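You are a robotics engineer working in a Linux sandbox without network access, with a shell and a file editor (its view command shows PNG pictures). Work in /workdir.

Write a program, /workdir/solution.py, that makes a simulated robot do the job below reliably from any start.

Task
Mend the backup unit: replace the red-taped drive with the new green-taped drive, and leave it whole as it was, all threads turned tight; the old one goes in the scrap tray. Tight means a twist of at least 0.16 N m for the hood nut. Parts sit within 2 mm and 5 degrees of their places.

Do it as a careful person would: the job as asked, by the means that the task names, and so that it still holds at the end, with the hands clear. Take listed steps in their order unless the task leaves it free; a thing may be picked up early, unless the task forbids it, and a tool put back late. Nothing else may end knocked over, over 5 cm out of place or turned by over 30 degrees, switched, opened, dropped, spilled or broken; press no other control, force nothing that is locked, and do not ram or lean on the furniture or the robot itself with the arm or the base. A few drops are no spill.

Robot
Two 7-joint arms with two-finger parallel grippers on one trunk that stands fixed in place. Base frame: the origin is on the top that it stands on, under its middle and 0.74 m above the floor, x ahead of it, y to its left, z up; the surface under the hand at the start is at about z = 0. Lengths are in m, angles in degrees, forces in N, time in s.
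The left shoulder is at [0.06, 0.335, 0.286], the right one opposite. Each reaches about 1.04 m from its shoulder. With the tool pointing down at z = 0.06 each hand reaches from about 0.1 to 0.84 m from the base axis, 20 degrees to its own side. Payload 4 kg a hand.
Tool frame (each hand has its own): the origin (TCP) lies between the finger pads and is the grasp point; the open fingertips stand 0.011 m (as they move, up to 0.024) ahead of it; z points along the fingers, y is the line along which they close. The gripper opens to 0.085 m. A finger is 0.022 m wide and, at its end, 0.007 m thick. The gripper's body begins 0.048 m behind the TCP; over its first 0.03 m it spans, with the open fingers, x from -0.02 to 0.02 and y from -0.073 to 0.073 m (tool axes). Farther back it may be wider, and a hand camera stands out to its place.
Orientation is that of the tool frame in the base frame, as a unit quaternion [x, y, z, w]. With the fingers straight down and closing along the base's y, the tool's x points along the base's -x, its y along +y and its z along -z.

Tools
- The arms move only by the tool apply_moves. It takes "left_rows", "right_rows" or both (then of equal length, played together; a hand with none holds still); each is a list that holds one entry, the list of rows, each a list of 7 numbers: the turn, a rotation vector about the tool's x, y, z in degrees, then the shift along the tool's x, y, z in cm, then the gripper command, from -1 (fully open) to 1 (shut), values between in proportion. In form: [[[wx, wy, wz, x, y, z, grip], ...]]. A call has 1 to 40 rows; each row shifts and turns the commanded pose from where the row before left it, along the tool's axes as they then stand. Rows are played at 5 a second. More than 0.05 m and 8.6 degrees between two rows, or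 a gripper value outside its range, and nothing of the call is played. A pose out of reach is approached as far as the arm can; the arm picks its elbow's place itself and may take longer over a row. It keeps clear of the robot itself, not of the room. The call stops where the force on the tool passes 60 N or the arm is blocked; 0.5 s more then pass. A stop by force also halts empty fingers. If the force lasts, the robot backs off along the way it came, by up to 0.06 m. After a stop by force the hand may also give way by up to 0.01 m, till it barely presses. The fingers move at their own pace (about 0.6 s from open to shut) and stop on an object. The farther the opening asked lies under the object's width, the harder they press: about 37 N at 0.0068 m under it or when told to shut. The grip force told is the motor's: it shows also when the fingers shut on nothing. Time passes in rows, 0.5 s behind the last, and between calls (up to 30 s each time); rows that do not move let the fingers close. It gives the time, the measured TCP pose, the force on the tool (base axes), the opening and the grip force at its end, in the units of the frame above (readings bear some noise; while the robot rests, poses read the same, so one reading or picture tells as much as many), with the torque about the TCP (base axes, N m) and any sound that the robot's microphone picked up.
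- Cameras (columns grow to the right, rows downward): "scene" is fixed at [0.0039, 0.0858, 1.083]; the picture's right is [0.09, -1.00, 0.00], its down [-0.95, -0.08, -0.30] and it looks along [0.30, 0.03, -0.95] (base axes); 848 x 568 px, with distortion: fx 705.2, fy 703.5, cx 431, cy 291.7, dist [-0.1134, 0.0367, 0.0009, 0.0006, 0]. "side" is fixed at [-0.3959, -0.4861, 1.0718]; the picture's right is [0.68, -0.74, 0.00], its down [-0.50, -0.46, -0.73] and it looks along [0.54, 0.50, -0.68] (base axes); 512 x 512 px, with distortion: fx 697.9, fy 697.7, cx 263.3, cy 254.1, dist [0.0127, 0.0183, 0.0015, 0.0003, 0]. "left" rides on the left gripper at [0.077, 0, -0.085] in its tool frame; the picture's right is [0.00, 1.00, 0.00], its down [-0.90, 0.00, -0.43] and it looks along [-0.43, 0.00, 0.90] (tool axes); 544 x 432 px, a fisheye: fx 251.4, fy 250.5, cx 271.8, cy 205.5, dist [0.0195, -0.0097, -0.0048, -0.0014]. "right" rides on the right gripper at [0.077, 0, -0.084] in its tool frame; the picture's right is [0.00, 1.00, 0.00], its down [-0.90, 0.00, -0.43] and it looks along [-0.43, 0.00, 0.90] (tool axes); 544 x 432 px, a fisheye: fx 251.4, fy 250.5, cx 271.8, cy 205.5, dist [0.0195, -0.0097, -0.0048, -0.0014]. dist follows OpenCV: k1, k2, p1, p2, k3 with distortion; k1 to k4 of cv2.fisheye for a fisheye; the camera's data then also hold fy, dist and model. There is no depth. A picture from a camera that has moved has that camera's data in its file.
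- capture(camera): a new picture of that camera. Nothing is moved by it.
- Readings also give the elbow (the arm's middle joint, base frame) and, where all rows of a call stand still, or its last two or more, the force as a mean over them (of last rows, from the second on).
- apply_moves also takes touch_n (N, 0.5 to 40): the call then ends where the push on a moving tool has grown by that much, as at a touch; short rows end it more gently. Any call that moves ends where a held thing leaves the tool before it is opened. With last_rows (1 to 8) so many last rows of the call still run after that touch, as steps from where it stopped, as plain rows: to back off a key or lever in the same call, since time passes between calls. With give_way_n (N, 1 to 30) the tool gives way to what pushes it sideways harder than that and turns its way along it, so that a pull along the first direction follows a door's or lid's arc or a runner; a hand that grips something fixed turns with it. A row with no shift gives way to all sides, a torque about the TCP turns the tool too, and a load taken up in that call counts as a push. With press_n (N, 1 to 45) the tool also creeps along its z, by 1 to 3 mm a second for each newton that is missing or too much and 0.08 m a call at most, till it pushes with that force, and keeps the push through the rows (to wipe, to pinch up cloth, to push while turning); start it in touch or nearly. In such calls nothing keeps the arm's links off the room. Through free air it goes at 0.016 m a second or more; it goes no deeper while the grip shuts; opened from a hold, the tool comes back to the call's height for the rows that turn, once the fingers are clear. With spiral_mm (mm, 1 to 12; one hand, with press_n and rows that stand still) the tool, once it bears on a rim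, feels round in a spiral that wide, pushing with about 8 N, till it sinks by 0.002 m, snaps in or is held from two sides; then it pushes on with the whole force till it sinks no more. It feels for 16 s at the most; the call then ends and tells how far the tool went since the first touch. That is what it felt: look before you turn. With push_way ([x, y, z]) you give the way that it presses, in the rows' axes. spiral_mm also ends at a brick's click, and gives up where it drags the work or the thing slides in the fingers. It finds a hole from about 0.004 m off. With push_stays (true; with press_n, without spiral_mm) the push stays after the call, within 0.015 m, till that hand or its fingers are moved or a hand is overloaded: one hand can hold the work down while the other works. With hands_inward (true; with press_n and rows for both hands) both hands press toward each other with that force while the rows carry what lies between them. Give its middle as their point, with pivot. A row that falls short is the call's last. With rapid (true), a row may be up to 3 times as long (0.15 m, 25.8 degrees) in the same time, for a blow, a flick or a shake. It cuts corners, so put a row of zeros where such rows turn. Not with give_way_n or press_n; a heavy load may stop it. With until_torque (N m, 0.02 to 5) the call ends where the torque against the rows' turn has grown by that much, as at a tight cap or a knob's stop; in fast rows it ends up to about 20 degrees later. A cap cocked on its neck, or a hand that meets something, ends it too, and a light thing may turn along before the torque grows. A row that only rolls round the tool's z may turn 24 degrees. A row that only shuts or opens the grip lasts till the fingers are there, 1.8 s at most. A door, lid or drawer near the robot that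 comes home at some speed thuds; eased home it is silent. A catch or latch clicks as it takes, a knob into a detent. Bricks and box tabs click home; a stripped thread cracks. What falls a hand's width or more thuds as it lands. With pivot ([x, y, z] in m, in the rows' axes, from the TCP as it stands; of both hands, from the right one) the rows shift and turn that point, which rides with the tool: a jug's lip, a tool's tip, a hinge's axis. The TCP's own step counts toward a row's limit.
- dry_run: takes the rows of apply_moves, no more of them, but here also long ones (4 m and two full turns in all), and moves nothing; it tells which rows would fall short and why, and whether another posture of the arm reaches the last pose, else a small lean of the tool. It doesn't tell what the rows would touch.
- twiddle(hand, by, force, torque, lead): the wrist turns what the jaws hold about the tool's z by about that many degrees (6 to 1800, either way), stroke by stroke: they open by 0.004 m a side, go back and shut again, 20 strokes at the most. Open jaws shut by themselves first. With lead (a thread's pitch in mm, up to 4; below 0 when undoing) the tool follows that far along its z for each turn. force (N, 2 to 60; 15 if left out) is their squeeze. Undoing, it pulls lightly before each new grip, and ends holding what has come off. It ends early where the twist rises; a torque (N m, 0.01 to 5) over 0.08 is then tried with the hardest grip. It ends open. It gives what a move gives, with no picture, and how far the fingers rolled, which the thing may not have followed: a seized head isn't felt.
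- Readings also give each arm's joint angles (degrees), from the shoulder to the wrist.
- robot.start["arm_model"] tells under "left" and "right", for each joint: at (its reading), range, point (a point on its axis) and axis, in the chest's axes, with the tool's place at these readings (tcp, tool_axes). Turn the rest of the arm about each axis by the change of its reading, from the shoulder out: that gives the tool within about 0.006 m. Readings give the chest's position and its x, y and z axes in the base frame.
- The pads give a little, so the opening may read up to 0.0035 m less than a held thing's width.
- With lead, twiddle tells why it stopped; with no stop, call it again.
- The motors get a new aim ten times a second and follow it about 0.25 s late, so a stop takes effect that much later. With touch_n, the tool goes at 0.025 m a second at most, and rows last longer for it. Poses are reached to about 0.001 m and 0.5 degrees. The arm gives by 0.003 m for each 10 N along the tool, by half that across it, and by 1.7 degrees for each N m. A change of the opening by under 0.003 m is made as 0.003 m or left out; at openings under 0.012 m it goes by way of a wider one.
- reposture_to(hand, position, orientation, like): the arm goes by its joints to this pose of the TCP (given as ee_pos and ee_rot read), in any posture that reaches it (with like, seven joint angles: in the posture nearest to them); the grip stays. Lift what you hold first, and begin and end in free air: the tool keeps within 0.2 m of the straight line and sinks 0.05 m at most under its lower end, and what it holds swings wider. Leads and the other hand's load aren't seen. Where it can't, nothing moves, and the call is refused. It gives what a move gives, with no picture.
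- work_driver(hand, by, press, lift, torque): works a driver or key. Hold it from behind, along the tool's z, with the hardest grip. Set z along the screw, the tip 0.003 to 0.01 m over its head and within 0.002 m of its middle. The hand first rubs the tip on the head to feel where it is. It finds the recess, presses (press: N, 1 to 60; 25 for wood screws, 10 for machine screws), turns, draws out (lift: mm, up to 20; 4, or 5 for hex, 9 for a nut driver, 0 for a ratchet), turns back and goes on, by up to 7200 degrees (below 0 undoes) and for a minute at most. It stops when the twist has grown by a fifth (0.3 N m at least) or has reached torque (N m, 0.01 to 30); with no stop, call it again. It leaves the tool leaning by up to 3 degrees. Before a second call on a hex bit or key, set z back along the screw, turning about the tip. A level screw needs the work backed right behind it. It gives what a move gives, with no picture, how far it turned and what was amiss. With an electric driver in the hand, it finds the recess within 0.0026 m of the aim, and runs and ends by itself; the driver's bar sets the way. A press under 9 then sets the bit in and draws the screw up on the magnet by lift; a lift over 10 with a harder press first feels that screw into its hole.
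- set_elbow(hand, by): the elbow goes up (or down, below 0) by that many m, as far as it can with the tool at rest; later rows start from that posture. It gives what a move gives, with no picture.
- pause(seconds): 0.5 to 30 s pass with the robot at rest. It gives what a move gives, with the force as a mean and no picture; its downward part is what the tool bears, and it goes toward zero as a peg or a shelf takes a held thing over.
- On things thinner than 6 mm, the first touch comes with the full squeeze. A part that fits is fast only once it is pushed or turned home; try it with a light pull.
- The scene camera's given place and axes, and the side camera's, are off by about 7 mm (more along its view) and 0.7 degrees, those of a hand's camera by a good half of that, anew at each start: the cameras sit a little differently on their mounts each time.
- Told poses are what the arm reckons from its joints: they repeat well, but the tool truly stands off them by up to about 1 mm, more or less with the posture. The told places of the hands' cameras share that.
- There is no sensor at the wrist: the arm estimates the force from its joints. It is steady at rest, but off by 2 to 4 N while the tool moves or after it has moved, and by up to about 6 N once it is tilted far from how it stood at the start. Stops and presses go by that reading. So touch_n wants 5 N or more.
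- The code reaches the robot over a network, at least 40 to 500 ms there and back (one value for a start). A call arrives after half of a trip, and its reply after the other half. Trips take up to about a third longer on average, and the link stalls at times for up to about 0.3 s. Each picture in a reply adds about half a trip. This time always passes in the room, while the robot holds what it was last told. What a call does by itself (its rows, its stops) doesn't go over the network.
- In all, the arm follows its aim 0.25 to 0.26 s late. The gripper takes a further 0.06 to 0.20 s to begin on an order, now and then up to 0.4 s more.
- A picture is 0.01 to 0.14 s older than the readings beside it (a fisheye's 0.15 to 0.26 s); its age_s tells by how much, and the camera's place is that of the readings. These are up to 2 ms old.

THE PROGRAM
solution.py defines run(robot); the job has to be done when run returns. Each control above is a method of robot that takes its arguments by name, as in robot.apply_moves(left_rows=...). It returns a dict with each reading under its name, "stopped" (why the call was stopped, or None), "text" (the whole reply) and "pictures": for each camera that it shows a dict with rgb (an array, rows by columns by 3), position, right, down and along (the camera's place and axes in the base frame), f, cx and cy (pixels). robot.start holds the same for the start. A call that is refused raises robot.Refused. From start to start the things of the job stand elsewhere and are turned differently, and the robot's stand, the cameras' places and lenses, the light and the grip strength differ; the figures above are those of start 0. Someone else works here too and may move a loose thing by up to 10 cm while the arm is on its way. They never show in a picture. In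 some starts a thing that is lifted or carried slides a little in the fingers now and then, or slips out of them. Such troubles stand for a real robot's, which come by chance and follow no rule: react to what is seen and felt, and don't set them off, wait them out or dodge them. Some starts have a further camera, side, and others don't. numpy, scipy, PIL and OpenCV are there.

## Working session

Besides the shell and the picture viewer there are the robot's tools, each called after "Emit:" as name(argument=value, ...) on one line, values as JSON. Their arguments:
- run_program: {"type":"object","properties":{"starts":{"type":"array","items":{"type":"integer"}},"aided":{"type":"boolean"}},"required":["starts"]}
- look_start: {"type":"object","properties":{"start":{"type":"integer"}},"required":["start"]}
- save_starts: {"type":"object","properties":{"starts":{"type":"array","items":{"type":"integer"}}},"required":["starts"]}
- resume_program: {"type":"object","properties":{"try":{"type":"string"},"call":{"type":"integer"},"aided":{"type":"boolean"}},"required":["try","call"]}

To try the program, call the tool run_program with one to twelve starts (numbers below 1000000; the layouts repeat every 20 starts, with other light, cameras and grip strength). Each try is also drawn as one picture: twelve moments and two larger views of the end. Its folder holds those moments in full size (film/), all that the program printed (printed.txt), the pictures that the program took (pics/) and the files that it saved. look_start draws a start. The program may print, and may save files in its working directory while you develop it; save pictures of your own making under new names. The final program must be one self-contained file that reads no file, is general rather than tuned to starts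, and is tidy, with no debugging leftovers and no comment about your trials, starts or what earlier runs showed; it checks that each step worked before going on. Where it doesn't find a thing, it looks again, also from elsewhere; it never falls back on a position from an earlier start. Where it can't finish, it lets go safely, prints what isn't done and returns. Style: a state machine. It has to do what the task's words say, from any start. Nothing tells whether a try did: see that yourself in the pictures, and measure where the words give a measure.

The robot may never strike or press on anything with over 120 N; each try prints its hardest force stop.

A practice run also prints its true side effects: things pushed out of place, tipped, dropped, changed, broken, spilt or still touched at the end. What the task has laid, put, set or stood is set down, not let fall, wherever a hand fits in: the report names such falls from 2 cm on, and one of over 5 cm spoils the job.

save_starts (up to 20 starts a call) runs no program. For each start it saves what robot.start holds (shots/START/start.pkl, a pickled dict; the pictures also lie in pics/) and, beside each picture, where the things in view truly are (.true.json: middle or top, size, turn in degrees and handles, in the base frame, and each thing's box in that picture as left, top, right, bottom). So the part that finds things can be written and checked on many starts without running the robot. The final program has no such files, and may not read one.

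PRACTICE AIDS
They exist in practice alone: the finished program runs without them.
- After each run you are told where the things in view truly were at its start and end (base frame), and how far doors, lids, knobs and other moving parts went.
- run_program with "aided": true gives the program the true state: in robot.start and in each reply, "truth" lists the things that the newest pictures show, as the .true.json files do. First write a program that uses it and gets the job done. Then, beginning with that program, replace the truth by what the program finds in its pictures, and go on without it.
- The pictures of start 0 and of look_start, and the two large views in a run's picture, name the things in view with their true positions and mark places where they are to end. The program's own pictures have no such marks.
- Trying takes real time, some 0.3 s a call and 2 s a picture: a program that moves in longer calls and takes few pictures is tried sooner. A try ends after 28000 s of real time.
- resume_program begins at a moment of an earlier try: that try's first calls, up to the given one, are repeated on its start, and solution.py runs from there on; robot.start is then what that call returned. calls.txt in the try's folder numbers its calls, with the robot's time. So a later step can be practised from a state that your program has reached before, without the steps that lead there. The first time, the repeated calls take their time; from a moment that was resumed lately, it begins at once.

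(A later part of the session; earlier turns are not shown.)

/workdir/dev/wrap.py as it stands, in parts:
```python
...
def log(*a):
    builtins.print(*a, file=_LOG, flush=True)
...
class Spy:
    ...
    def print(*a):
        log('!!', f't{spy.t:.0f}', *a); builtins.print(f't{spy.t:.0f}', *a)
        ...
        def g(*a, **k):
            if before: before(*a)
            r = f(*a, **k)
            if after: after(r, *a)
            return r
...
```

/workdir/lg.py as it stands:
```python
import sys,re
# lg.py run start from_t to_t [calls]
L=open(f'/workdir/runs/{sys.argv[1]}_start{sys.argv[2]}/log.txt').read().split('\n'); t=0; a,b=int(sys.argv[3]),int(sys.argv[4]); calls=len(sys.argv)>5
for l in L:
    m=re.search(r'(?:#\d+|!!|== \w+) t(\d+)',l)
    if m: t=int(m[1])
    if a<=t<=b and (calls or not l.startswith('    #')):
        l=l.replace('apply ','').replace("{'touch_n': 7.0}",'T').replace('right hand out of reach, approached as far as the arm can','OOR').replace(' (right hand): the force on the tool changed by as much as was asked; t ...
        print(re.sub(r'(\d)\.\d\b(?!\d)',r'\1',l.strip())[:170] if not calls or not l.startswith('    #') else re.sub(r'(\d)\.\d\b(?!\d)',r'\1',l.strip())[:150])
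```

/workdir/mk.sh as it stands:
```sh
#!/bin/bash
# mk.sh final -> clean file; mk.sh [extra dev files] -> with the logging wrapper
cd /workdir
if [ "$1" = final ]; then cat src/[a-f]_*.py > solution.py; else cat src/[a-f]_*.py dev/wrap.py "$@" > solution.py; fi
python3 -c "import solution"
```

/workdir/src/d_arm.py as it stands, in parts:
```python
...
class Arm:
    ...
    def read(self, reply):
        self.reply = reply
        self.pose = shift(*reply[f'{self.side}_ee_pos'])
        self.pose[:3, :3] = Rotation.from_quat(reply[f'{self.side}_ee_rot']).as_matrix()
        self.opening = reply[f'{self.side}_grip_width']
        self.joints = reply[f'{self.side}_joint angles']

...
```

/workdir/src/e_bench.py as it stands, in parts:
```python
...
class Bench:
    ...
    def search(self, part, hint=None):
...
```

Emit:
run_program(starts=[172,174,177,178,181,186,187,198])

```text
start 172: the program ran to its end; ended at 1588 s after 443 calls; force stops 0; side effects: none; picture: runs/037_start172/film.png
truly, at the start (base frame, m): black hood middle [0.24, 0.15, 0.123], turned -90.0 degrees; green-taped drive middle [0.275, 0.0, 0.058], turned -90.0 degrees; hood nut middle [0.24, 0.216, 0.141], turned -90.0 degrees; hood nut middle [0.24, 0.084, 0.141], turned -90.0 degrees; scrap top [0.275, -0.135, 0.012], turned -90.0 degrees; rumpled work t-shirt middle [0.542, -0.057, 0.044], its own corners (two of the hem, then the upper outer ends) [[0.448, -0.065, 0.003], [0.552, -0.039, 0.002], [0.461, -0.186, 0.012], [0.473, 0.002, 0.001]], the middle of its top edge [0.652, -0.089, 0.005], 12% lying open; backup unit case middle [0.24, 0.15, 0.077], turned -90.0 degrees; drive leaflet middle [0.572, 0.268, 0.133], turned -88.0 degrees; teal work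 board middle [0.295, 0.15, 0.019], turned -90.0 degrees; scrap tray middle [0.275, -0.135, 0.026], turned -90.0 degrees
truly, at the end (base frame, m): black hood middle [0.24, 0.15, 0.123], turned -90.0 degrees; green-taped drive middle [0.24, 0.135, 0.07], turned -90.0 degrees; hood nut middle [0.24, 0.216, 0.141], turned -118.0 degrees; hood nut middle [0.24, 0.084, 0.141], turned 120.0 degrees; red-taped drive middle [0.274, -0.125, 0.017], turned -80.0 degrees; scrap top [0.275, -0.135, 0.012], turned -90.0 degrees; scrap tray middle [0.275, -0.135, 0.026], turned -90.0 degrees; rumpled work t-shirt middle [0.542, -0.057, 0.044], its own corners (two of the hem, then the upper outer ends) [[0.448, -0.065, 0.003], [0.552, -0.039, 0.002], [0.461, -0.186, 0.012], [0.473, 0.002, 0.001]], the middle of its top edge [0.652, -0.089, 0.005], 12% lying open; backup unit case middle [0.24, 0.15, 0.077], turned -90.0 degrees; teal work board middle [0.295, 0.15, 0.019], turned -90.0 degrees; folded work t-shirt middle [0.344, -0.439, 0.029], turned -89.0 degrees; folded work t-shirt middle [0.361, -0.434, 0.009], turned -91.0 degrees
t1588 The backup unit is mended.

start 174: the program ran to its end; ended at 1499 s after 463 calls; force stops 0; side effects: none; picture: runs/037_start174/film.png
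truly, at the start (base frame, m): black hood middle [0.24, 0.05, 0.123], turned -90.0 degrees; green-taped drive middle [0.275, -0.1, 0.058], turned -90.0 degrees; hood nut middle [0.24, 0.116, 0.141], turned -90.0 degrees; hood nut middle [0.24, -0.016, 0.141], turned -90.0 degrees; scrap top [0.275, -0.235, 0.012], turned -90.0 degrees; rumpled work t-shirt middle [0.542, -0.157, 0.044], its own corners (two of the hem, then the upper outer ends) [[0.448, -0.165, 0.003], [0.552, -0.139, 0.002], [0.461, -0.286, 0.012], [0.473, -0.098, 0.001]], the middle of its top edge [0.652, -0.189, 0.005], 12% lying open; scrap tray middle [0.275, -0.235, 0.026], turned -90.0 degrees; teal work board middle [0.295, 0.05, 0.019], turned -90.0 degrees; backup unit case middle [0.24, 0.05, 0.077], turned -90.0 degrees; drive leaflet middle [0.582, 0.214, 0.133], turned -89.0 degrees
truly, at the end (base frame, m): black hood middle [0.24, 0.05, 0.123], turned -90.0 degrees; green-taped drive middle [0.24, 0.035, 0.07], turned -90.0 degrees; hood nut middle [0.24, 0.116, 0.141], turned -130.0 degrees; hood nut middle [0.24, -0.016, 0.141], turned 168.0 degrees; red-taped drive middle [0.275, -0.229, 0.017], turned -81.0 degrees; scrap top [0.275, -0.235, 0.012], turned -90.0 degrees; scrap tray middle [0.275, -0.235, 0.026], turned -90.0 degrees; rumpled work t-shirt middle [0.542, -0.157, 0.044], its own corners (two of the hem, then the upper outer ends) [[0.448, -0.165, 0.003], [0.552, -0.139, 0.002], [0.461, -0.286, 0.012], [0.473, -0.098, 0.001]], the middle of its top edge [0.652, -0.189, 0.005], 12% lying open; backup unit case middle [0.24, 0.05, 0.077], turned -90.0 degrees; teal work board middle [0.295, 0.05, 0.019], turned -90.0 degrees; folded work t-shirt middle [0.344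, -0.539, 0.029], turned -89.0 degrees; folded work t-shirt middle [0.361, -0.534, 0.009], turned -91.0 degrees
t328 remove right nut: the part slipped out of the fingers
t1499 The backup unit is mended.

start 177: the program ran to its end; ended at 1572 s after 507 calls; force stops 0; side effects: none; picture: runs/037_start177/film.png
truly, at the start (base frame, m): black hood middle [0.29, 0.1, 0.123], turned -90.0 degrees; green-taped drive middle [0.325, -0.05, 0.058], turned -90.0 degrees; hood nut middle [0.29, 0.166, 0.141], turned -90.0 degrees; hood nut middle [0.29, 0.034, 0.141], turned -90.0 degrees; scrap top [0.325, -0.185, 0.012], turned -90.0 degrees; drive leaflet middle [0.615, 0.337, 0.133], turned -87.0 degrees; backup unit case middle [0.29, 0.1, 0.077], turned -90.0 degrees; scrap tray middle [0.325, -0.185, 0.026], turned -90.0 degrees; rumpled work t-shirt middle [0.592, -0.107, 0.044], its own corners (two of the hem, then the upper outer ends) [[0.498, -0.115, 0.003], [0.602, -0.089, 0.002], [0.511, -0.236, 0.012], [0.523, -0.048, 0.001]], the middle of its top edge [0.702, -0.139, 0.005], 12% lying open; teal work board middle [0.345, 0.1, 0.019], turned -90.0 degrees
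truly, at the end (base frame, m): black hood middle [0.289, 0.099, 0.123], turned -90.0 degrees; green-taped drive middle [0.289, 0.085, 0.07], turned -90.0 degrees; hood nut middle [0.289, 0.166, 0.141], turned -132.0 degrees; hood nut middle [0.29, 0.034, 0.141], turned -127.0 degrees; red-taped drive middle [0.324, -0.196, 0.017], turned 68.0 degrees; scrap top [0.325, -0.185, 0.012], turned -90.0 degrees; scrap tray middle [0.325, -0.185, 0.026], turned -90.0 degrees; rumpled work t-shirt middle [0.592, -0.107, 0.044], its own corners (two of the hem, then the upper outer ends) [[0.498, -0.115, 0.003], [0.602, -0.089, 0.002], [0.511, -0.236, 0.012], [0.523, -0.048, 0.001]], the middle of its top edge [0.702, -0.139, 0.005], 12% lying open; backup unit case middle [0.289, 0.1, 0.077], turned -90.0 degrees; folded work t-shirt middle [0.394, -0.489, 0.029], turned -89.0 degrees; folded work t-shirt middle [0.411, -0.484, 0.009], turned -91.0 degrees; teal work board middle [0.345, 0.1, 0.019], turned -90.0 degrees
t869 fit bar: the fingers do not hold the retaining bar
t1572 The backup unit is mended.

start 178: the program ran to its end; ended at 1541 s after 446 calls; force stops 0; side effects: none; picture: runs/037_start178/film.png
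truly, at the start (base frame, m): black hood middle [0.29, 0.15, 0.123], turned -90.0 degrees; green-taped drive middle [0.325, 0.0, 0.058], turned -90.0 degrees; hood nut middle [0.29, 0.216, 0.141], turned -90.0 degrees; hood nut middle [0.29, 0.084, 0.141], turned -90.0 degrees; scrap top [0.288, -0.092, 0.012], turned 9.0 degrees; backup unit case middle [0.29, 0.15, 0.077], turned -90.0 degrees; teal work board middle [0.345, 0.15, 0.019], turned -90.0 degrees; scrap tray middle [0.288, -0.092, 0.026], turned 9.0 degrees; rumpled work t-shirt middle [0.592, -0.057, 0.044], its own corners (two of the hem, then the upper outer ends) [[0.498, -0.065, 0.003], [0.602, -0.039, 0.002], [0.511, -0.186, 0.012], [0.523, 0.002, 0.001]], the middle of its top edge [0.702, -0.089, 0.005], 12% lying open; drive leaflet middle [0.617, 0.304, 0.133], turned -87.0 degrees
truly, at the end (base frame, m): black hood middle [0.29, 0.151, 0.123], turned -90.0 degrees; green-taped drive middle [0.29, 0.135, 0.07], turned -90.0 degrees; hood nut middle [0.29, 0.216, 0.141], turned -112.0 degrees; hood nut middle [0.29, 0.084, 0.141], turned -120.0 degrees; red-taped drive middle [0.277, -0.093, 0.017], turned -17.0 degrees; scrap top [0.288, -0.092, 0.012], turned 9.0 degrees; scrap tray middle [0.288, -0.092, 0.026], turned 9.0 degrees; backup unit case middle [0.29, 0.15, 0.077], turned -90.0 degrees; teal work board middle [0.345, 0.15, 0.019], turned -90.0 degrees; rumpled work t-shirt middle [0.592, -0.057, 0.044], its own corners (two of the hem, then the upper outer ends) [[0.498, -0.065, 0.003], [0.602, -0.039, 0.002], [0.511, -0.186, 0.012], [0.523, 0.002, 0.001]], the middle of its top edge [0.702, -0.089, 0.005], 12% lying open
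t1541 The backup unit is mended.

start 181: the program ran to its end; ended at 1534 s after 444 calls; force stops 0; side effects: none; picture: runs/037_start181/film.png
truly, at the start (base frame, m): black hood middle [0.29, 0.2, 0.123], turned -90.0 degrees; green-taped drive middle [0.325, 0.05, 0.058], turned -90.0 degrees; hood nut middle [0.29, 0.266, 0.141], turned -90.0 degrees; hood nut middle [0.29, 0.134, 0.141], turned -90.0 degrees; scrap top [0.325, -0.085, 0.012], turned -90.0 degrees; scrap tray middle [0.325, -0.085, 0.026], turned -90.0 degrees; backup unit case middle [0.29, 0.2, 0.077], turned -90.0 degrees; drive leaflet middle [0.599, 0.445, 0.133], turned -89.0 degrees; teal work board middle [0.345, 0.2, 0.019], turned -90.0 degrees; rumpled work t-shirt middle [0.592, -0.007, 0.044], its own corners (two of the hem, then the upper outer ends) [[0.498, -0.015, 0.003], [0.602, 0.011, 0.002], [0.511, -0.136, 0.012], [0.523, 0.052, 0.001]], the middle of its top edge [0.702, -0.039, 0.005], 12% lying open
truly, at the end (base frame, m): black hood middle [0.289, 0.199, 0.123], turned -90.0 degrees; green-taped drive middle [0.289, 0.185, 0.07], turned -90.0 degrees; hood nut middle [0.289, 0.266, 0.141], turned -144.0 degrees; hood nut middle [0.289, 0.134, 0.141], turned 123.0 degrees; red-taped drive middle [0.324, -0.095, 0.017], turned 67.0 degrees; scrap top [0.325, -0.085, 0.012], turned -90.0 degrees; scrap tray middle [0.325, -0.085, 0.026], turned -90.0 degrees; rumpled work t-shirt middle [0.592, -0.007, 0.044], its own corners (two of the hem, then the upper outer ends) [[0.498, -0.015, 0.003], [0.602, 0.011, 0.002], [0.511, -0.136, 0.012], [0.523, 0.052, 0.001]], the middle of its top edge [0.702, -0.039, 0.005], 12% lying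 open; backup unit case middle [0.289, 0.2, 0.077], turned -90.0 degrees; folded work t-shirt middle [0.394, -0.389, 0.029], turned -89.0 degrees; folded work t-shirt middle [0.411, -0.384, 0.009], turned -91.0 degrees; teal work board middle [0.345, 0.2, 0.019], turned -90.0 degrees
t1534 The backup unit is mended.

start 186: the program ran to its end; ended at 1521 s after 447 calls; force stops 0; side effects: none; picture: runs/037_start186/film.png
truly, at the start (base frame, m): black hood middle [0.24, 0.15, 0.123], turned -90.0 degrees; green-taped drive middle [0.275, 0.0, 0.058], turned -90.0 degrees; hood nut middle [0.24, 0.216, 0.141], turned -90.0 degrees; hood nut middle [0.24, 0.084, 0.141], turned -90.0 degrees; scrap top [0.275, -0.135, 0.012], turned -90.0 degrees; rumpled work t-shirt middle [0.542, -0.057, 0.044], its own corners (two of the hem, then the upper outer ends) [[0.448, -0.065, 0.003], [0.552, -0.039, 0.002], [0.461, -0.186, 0.012], [0.473, 0.002, 0.001]], the middle of its top edge [0.652, -0.089, 0.005], 12% lying open; backup unit case middle [0.24, 0.15, 0.077], turned -90.0 degrees; teal work board middle [0.295, 0.15, 0.019], turned -90.0 degrees; scrap tray middle [0.275, -0.135, 0.026], turned -90.0 degrees; drive leaflet middle [0.565, 0.335, 0.133], turned -94.0 degrees
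truly, at the end (base frame, m): black hood middle [0.241, 0.15, 0.123], turned -90.0 degrees; green-taped drive middle [0.24, 0.135, 0.07], turned -90.0 degrees; hood nut middle [0.24, 0.216, 0.141], turned -124.0 degrees; hood nut middle [0.24, 0.084, 0.141], turned 127.0 degrees; red-taped drive middle [0.274, -0.126, 0.017], turned -81.0 degrees; scrap top [0.275, -0.135, 0.012], turned -90.0 degrees; scrap tray middle [0.275, -0.135, 0.026], turned -90.0 degrees; rumpled work t-shirt middle [0.542, -0.057, 0.044], its own corners (two of the hem, then the upper outer ends) [[0.448, -0.065, 0.003], [0.552, -0.039, 0.002], [0.461, -0.186, 0.012], [0.473, 0.002, 0.001]], the middle of its top edge [0.652, -0.089, 0.005], 12% lying open; backup unit case middle [0.24, 0.15, 0.077], turned -90.0 degrees; teal work board middle [0.295, 0.15, 0.019], turned -90.0 degrees; folded work t-shirt middle [0.344, -0.439, 0.029], turned -89.0 degrees; folded work t-shirt middle [0.361, -0.434, 0.009], turned -91.0 degrees
t1521 The backup unit is mended.

start 187: the program ran to its end; ended at 1554 s after 458 calls; force stops 0; side effects: none; picture: runs/037_start187/film.png
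truly, at the start (base frame, m): black hood middle [0.29, 0.0, 0.123], turned -90.0 degrees; green-taped drive middle [0.325, -0.15, 0.058], turned -90.0 degrees; hood nut middle [0.29, 0.066, 0.141], turned -90.0 degrees; hood nut middle [0.29, -0.066, 0.141], turned -90.0 degrees; scrap top [0.325, -0.285, 0.012], turned -90.0 degrees; backup unit case middle [0.29, 0.0, 0.077], turned -90.0 degrees; scrap tray middle [0.325, -0.285, 0.026], turned -90.0 degrees; rumpled work t-shirt middle [0.592, -0.207, 0.044], its own corners (two of the hem, then the upper outer ends) [[0.498, -0.215, 0.003], [0.602, -0.189, 0.002], [0.511, -0.336, 0.012], [0.523, -0.148, 0.001]], the middle of its top edge [0.702, -0.239, 0.005], 12% lying open; teal work board middle [0.345, 0.0, 0.019], turned -90.0 degrees; drive leaflet middle [0.627, 0.183, 0.133], turned -90.0 degrees
truly, at the end (base frame, m): black hood middle [0.289, -0.001, 0.123], turned -90.0 degrees; green-taped drive middle [0.29, -0.015, 0.07], turned -90.0 degrees; hood nut middle [0.29, 0.066, 0.141], turned -124.0 degrees; hood nut middle [0.29, -0.066, 0.141], turned -121.0 degrees; red-taped drive middle [0.324, -0.293, 0.017], turned 67.0 degrees; scrap top [0.325, -0.285, 0.012], turned -90.0 degrees; scrap tray middle [0.325, -0.285, 0.026], turned -90.0 degrees; rumpled work t-shirt middle [0.592, -0.207, 0.044], its own corners (two of the hem, then the upper outer ends) [[0.498, -0.215, 0.003], [0.602, -0.189, 0.002], [0.511, -0.336, 0.012], [0.523, -0.148, 0.001]], the middle of its top edge [0.702, -0.239, 0.005], 12% lying open; backup unit case middle [0.29, 0.0, 0.077], turned -90.0 degrees; folded work t-shirt middle [0.394, -0.589, 0.029], turned -89.0 degrees; folded work t-shirt middle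 [0.411, -0.584, 0.009], turned -91.0 degrees; teal work board middle [0.345, 0.0, 0.019], turned -90.0 degrees
t964 fit left nut: the left hood nut has been moved
t1554 The backup unit is mended.

start 198: the program ran to its end; ended at 1580 s after 448 calls; force stops 0; side effects: none; picture: runs/037_start198/film.png
truly, at the start (base frame, m): black hood middle [0.29, 0.15, 0.123], turned -90.0 degrees; green-taped drive middle [0.325, 0.0, 0.058], turned -90.0 degrees; hood nut middle [0.29, 0.216, 0.141], turned -90.0 degrees; hood nut middle [0.29, 0.084, 0.141], turned -90.0 degrees; scrap top [0.288, -0.092, 0.012], turned 9.0 degrees; rumpled work t-shirt middle [0.592, -0.057, 0.044], its own corners (two of the hem, then the upper outer ends) [[0.498, -0.065, 0.003], [0.602, -0.039, 0.002], [0.511, -0.186, 0.012], [0.523, 0.002, 0.001]], the middle of its top edge [0.702, -0.089, 0.005], 12% lying open; drive leaflet middle [0.617, 0.304, 0.133], turned -87.0 degrees; scrap tray middle [0.288, -0.092, 0.026], turned 9.0 degrees; backup unit case middle [0.29, 0.15, 0.077], turned -90.0 degrees; teal work board middle [0.345, 0.15, 0.019], turned -90.0 degrees
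truly, at the end (base frame, m): black hood middle [0.289, 0.149, 0.123], turned -90.0 degrees; green-taped drive middle [0.29, 0.135, 0.07], turned -90.0 degrees; hood nut middle [0.29, 0.216, 0.141], turned -123.0 degrees; hood nut middle [0.29, 0.084, 0.141], turned -123.0 degrees; red-taped drive middle [0.277, -0.092, 0.017], turned -18.0 degrees; scrap top [0.288, -0.092, 0.012], turned 9.0 degrees; scrap tray middle [0.288, -0.092, 0.026], turned 9.0 degrees; backup unit case middle [0.29, 0.15, 0.077], turned -90.0 degrees; teal work board middle [0.345, 0.15, 0.019], turned -90.0 degrees; rumpled work t-shirt middle [0.592, -0.057, 0.044], its own corners (two of the hem, then the upper outer ends) [[0.498, -0.065, 0.003], [0.602, -0.039, 0.002], [0.511, -0.186, 0.012], [0.523, 0.002, 0.001]], the middle of its top edge [0.702, -0.089, 0.005], 12% lying open
t1580 The backup unit is mended.
```

```bash
cd /workdir && python3 - <<'EOF'
import glob,re,numpy as np,collections
R=collections.defaultdict(list)
for d in sorted(glob.glob('runs/037_start*')):
    L=open(d+'/log.txt').read().split('\n')
    print(d[-3:],[l.strip() for l in L if 'BAY' in l], 'snap' , sum('heard' in l and 'snap' in l for l in L))
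    for l in L:
        m=re.search(r'SEATED (.*) (True|False) top ([\d.]+) mid ([\d.]+) z ([-\d.]+) tilt ([\d.]+) (.*)',l)
        if m: R[m[1].split()[-1]+' '+m[7]+' '+m[2]].append([float(x) for x in m.groups()[2:6]])
for k,v in R.items():
    v=np.array(v); print(k,len(v),'top max %.1f mid max %.1f z %.1f..%.1f tilt max %.1f'%(v[:,0].max(),v[:,1].max(),v[:,2].min(),v[:,2].max(),v[:,3].max()))
EOF
python3 lg.py 037 177 850 900 c | grep -v -E "^(cands|SEARCH|== RECOVER|dry)" | cut -c1-150 | head -30
```

```text
172 ['BAY (-14.8 -0.0 20.0 h0.0 l0.0) [0.79 0.69]'] snap 1
174 ['BAY (-15.2 -0.1 20.0 h0.0 l0.0) [0.81 0.69]'] snap 1
177 ['BAY (-15.0 0.2 20.0 h-0.0 l0.0) [0.78 0.7 ]'] snap 1
178 ['BAY (-15.1 -0.0 20.0 h0.0 l0.0) [0.74 0.63]'] snap 1
181 ['BAY (-14.8 -0.2 20.0 h0.0 l0.0) [0.85 0.7 ]'] snap 1
186 ['BAY (-15.1 -0.0 20.0 h0.0 l0.0) [0.79 0.68]'] snap 1
187 ['BAY (-15.2 0.1 20.0 h-0.0 l0.0) [0.79 0.68]'] snap 1
198 ['BAY (-15.0 -0.1 20.0 h-0.0 l0.0) [0.84 0.7 ]'] snap 1
drive (0.005,) True 8 top max 0.8 mid max 1.4 z -0.3..1.0 tilt max 1.7
drive () True 8 top max 0.3 mid max 1.7 z -0.8..0.3 tilt max 1.7
bar (0.0025,) True 8 top max 0.7 mid max 0.6 z 0.4..2.1 tilt max 1.0
hood (0.0025,) True 8 top max 0.7 mid max 0.8 z -0.6..0.6 tilt max 0.6
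nut (0.0085,) True 16 top max 0.7 mid max 0.7 z 4.0..5.1 tilt max 0.7
nut (0.002,) True 16 top max 1.0 mid max 1.0 z -0.9..0.5 tilt max 0.0
#269 t851  p=(289 69 200) w=85/0 F=(-2 -1 0) j7=30
unit (288 99 0 h90 l0) q=0.82
#271 t854  p=(299 182 131) w=85/0 F=(-1 -3 0) j7=26
#273 t857  p=(298 273 119) w=85/0 F=(-2 -2 -2) j7=22
find p82 retaining bar q=1.00 (299 278 7 h90 l0)
take retaining bar 0 (299 278 33 h90 l179)
#277 t860  p=(298 278 78) w=42/0 F=(-1 -2 -2) j7=23
there p83 retaining bar q=1.00 True (299 278 7 h90 l0)
#279 t863 T p=(299 278 32) w=42/0 F=(-1 -2 2) j7=23
#280 t864  p=(300 278 33) w=42/0 F=(-2 -2 1) j7=23
#281 t865  p=(300 278 33) w=42/0 F=(-2 -2 2) j7=23
#282 t865  p=(299 278 33) w=42/0 F=(-1 -2 1) j7=23
#283 t866  p=(299 278 33) w=42/0 F=(-1 -2 1) j7=23
#284 t868  p=(299 278 33) w=0/24 F=(-0 -2 1) j7=23
#285 t869  p=(299 278 33) w=41/0 F=(-0 -2 1) j7=23
!! t869 fit bar: the fingers do not hold the retaining bar
#286 t870  p=(299 278 78) w=41/0 F=(-2 1 -2) j7=23
== FIT_BAR t870 #286
#287 t875  p=(258 99 200) w=84/0 F=(-0 -0 -2) j7=-54
#289 t880  p=(288 68 200) w=84/0 F=(-1 -1 -0) j7=31
unit (288 99 0 h90 l0) q=0.84
#291 t883  p=(299 182 131) w=84/0 F=(-2 -2 -1) j7=26
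#293 t886  p=(298 273 119) w=84/0 F=(-2 -2 -1) j7=22
#295 t889  p=(295 239 299) w=84/0 F=(-1 -2 -0) j7=23
#297 t894  p=(246 309 159) w=84/0 F=(-2 -2 -1) j7=-68
#299 t899  p=(246 219 160) w=84/0 F=(-2 -0 -2) j7=17
```

```bash
cd /workdir && python3 - <<'EOF'
import glob,re,numpy as np
a=[];b=[];g=[];e=[]
for d in sorted(glob.glob('runs/037_start*')+glob.glob('runs/03[46]_start*')+glob.glob('runs/025_start*')):
    L=open(d+'/log.txt').read().split('\n')
    z=lambda l:float(re.findall(r'\(([-\d.]+) ([-\d.]+) ([-\d.]+) h',l)[-1][2])
    f=[l for l in L if l.strip().startswith('find') and 'retaining bar' in l and z(l)>100]
    if len(f)>1:
        a.append(z(f[0])); b.append(z(f[-1]))
        i=L.index(f[-1]); g.append(z([l for l in L[:i] if 'gauge' in l][-1]))
        if 'err' in f[-1]: e+= [f[0].strip(), f[-1].strip()]
for n,v in (('first',a),('refitted',b),('in hand',g)): v=np.array(v); print(n,len(v),'mean %.2f sd %.2f min %.1f max %.1f'%(v.mean(),v.std(),v.min(),v.max()))
print(np.sort(b)); print('\n'.join(e))
EOF
```

```text
first 34 mean 120.11 sd 0.08 min 120.0 max 120.3
refitted 34 mean 120.89 sd 0.48 min 120.2 max 122.1
in hand 34 mean 120.98 sd 0.49 min 119.5 max 121.9
[120.2 120.3 120.3 120.4 120.4 120.4 120.4 120.5 120.5 120.5 120.5 120.6
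 120.6 120.6 120.7 120.8 120.8 120.8 120.9 120.9 120.9 121.  121.1 121.1
 121.2 121.2 121.2 121.3 121.3 121.6 121.7 121.7 121.8 122.1]
find p51 retaining bar q=0.98 (239.8 149.3 120.0 h90.0 l0.0) err=(0.8 -0.7 0.0) true yaw -90.0 tilt 0
find p92 retaining bar q=1.00 (240.6 149.0 120.4 h90.5 l0.5) err=(0.6 -1.0 0.4) true yaw -90.0 tilt 0
find p52 retaining bar q=1.00 (289.8 100.1 120.3 h90.2 l0.2) err=(-0.2 0.1 0.3) true yaw -90.0 tilt 0
find p93 retaining bar q=1.00 (289.6 99.6 121.7 h90.3 l0.7) err=(-0.4 0.6 1.7) true yaw -90.0 tilt 0
```

```bash
cd /workdir && ./mk.sh final && cp solution.py final_038.py && grep -c -E "Spy|pickle|DEV" solution.py; tail -4 solution.py; md5sum solution.py
```

```text
0


def run(robot):
    Job(robot).run()
cfba729a055d0a24a3f20b506e80ebc9  solution.py
```

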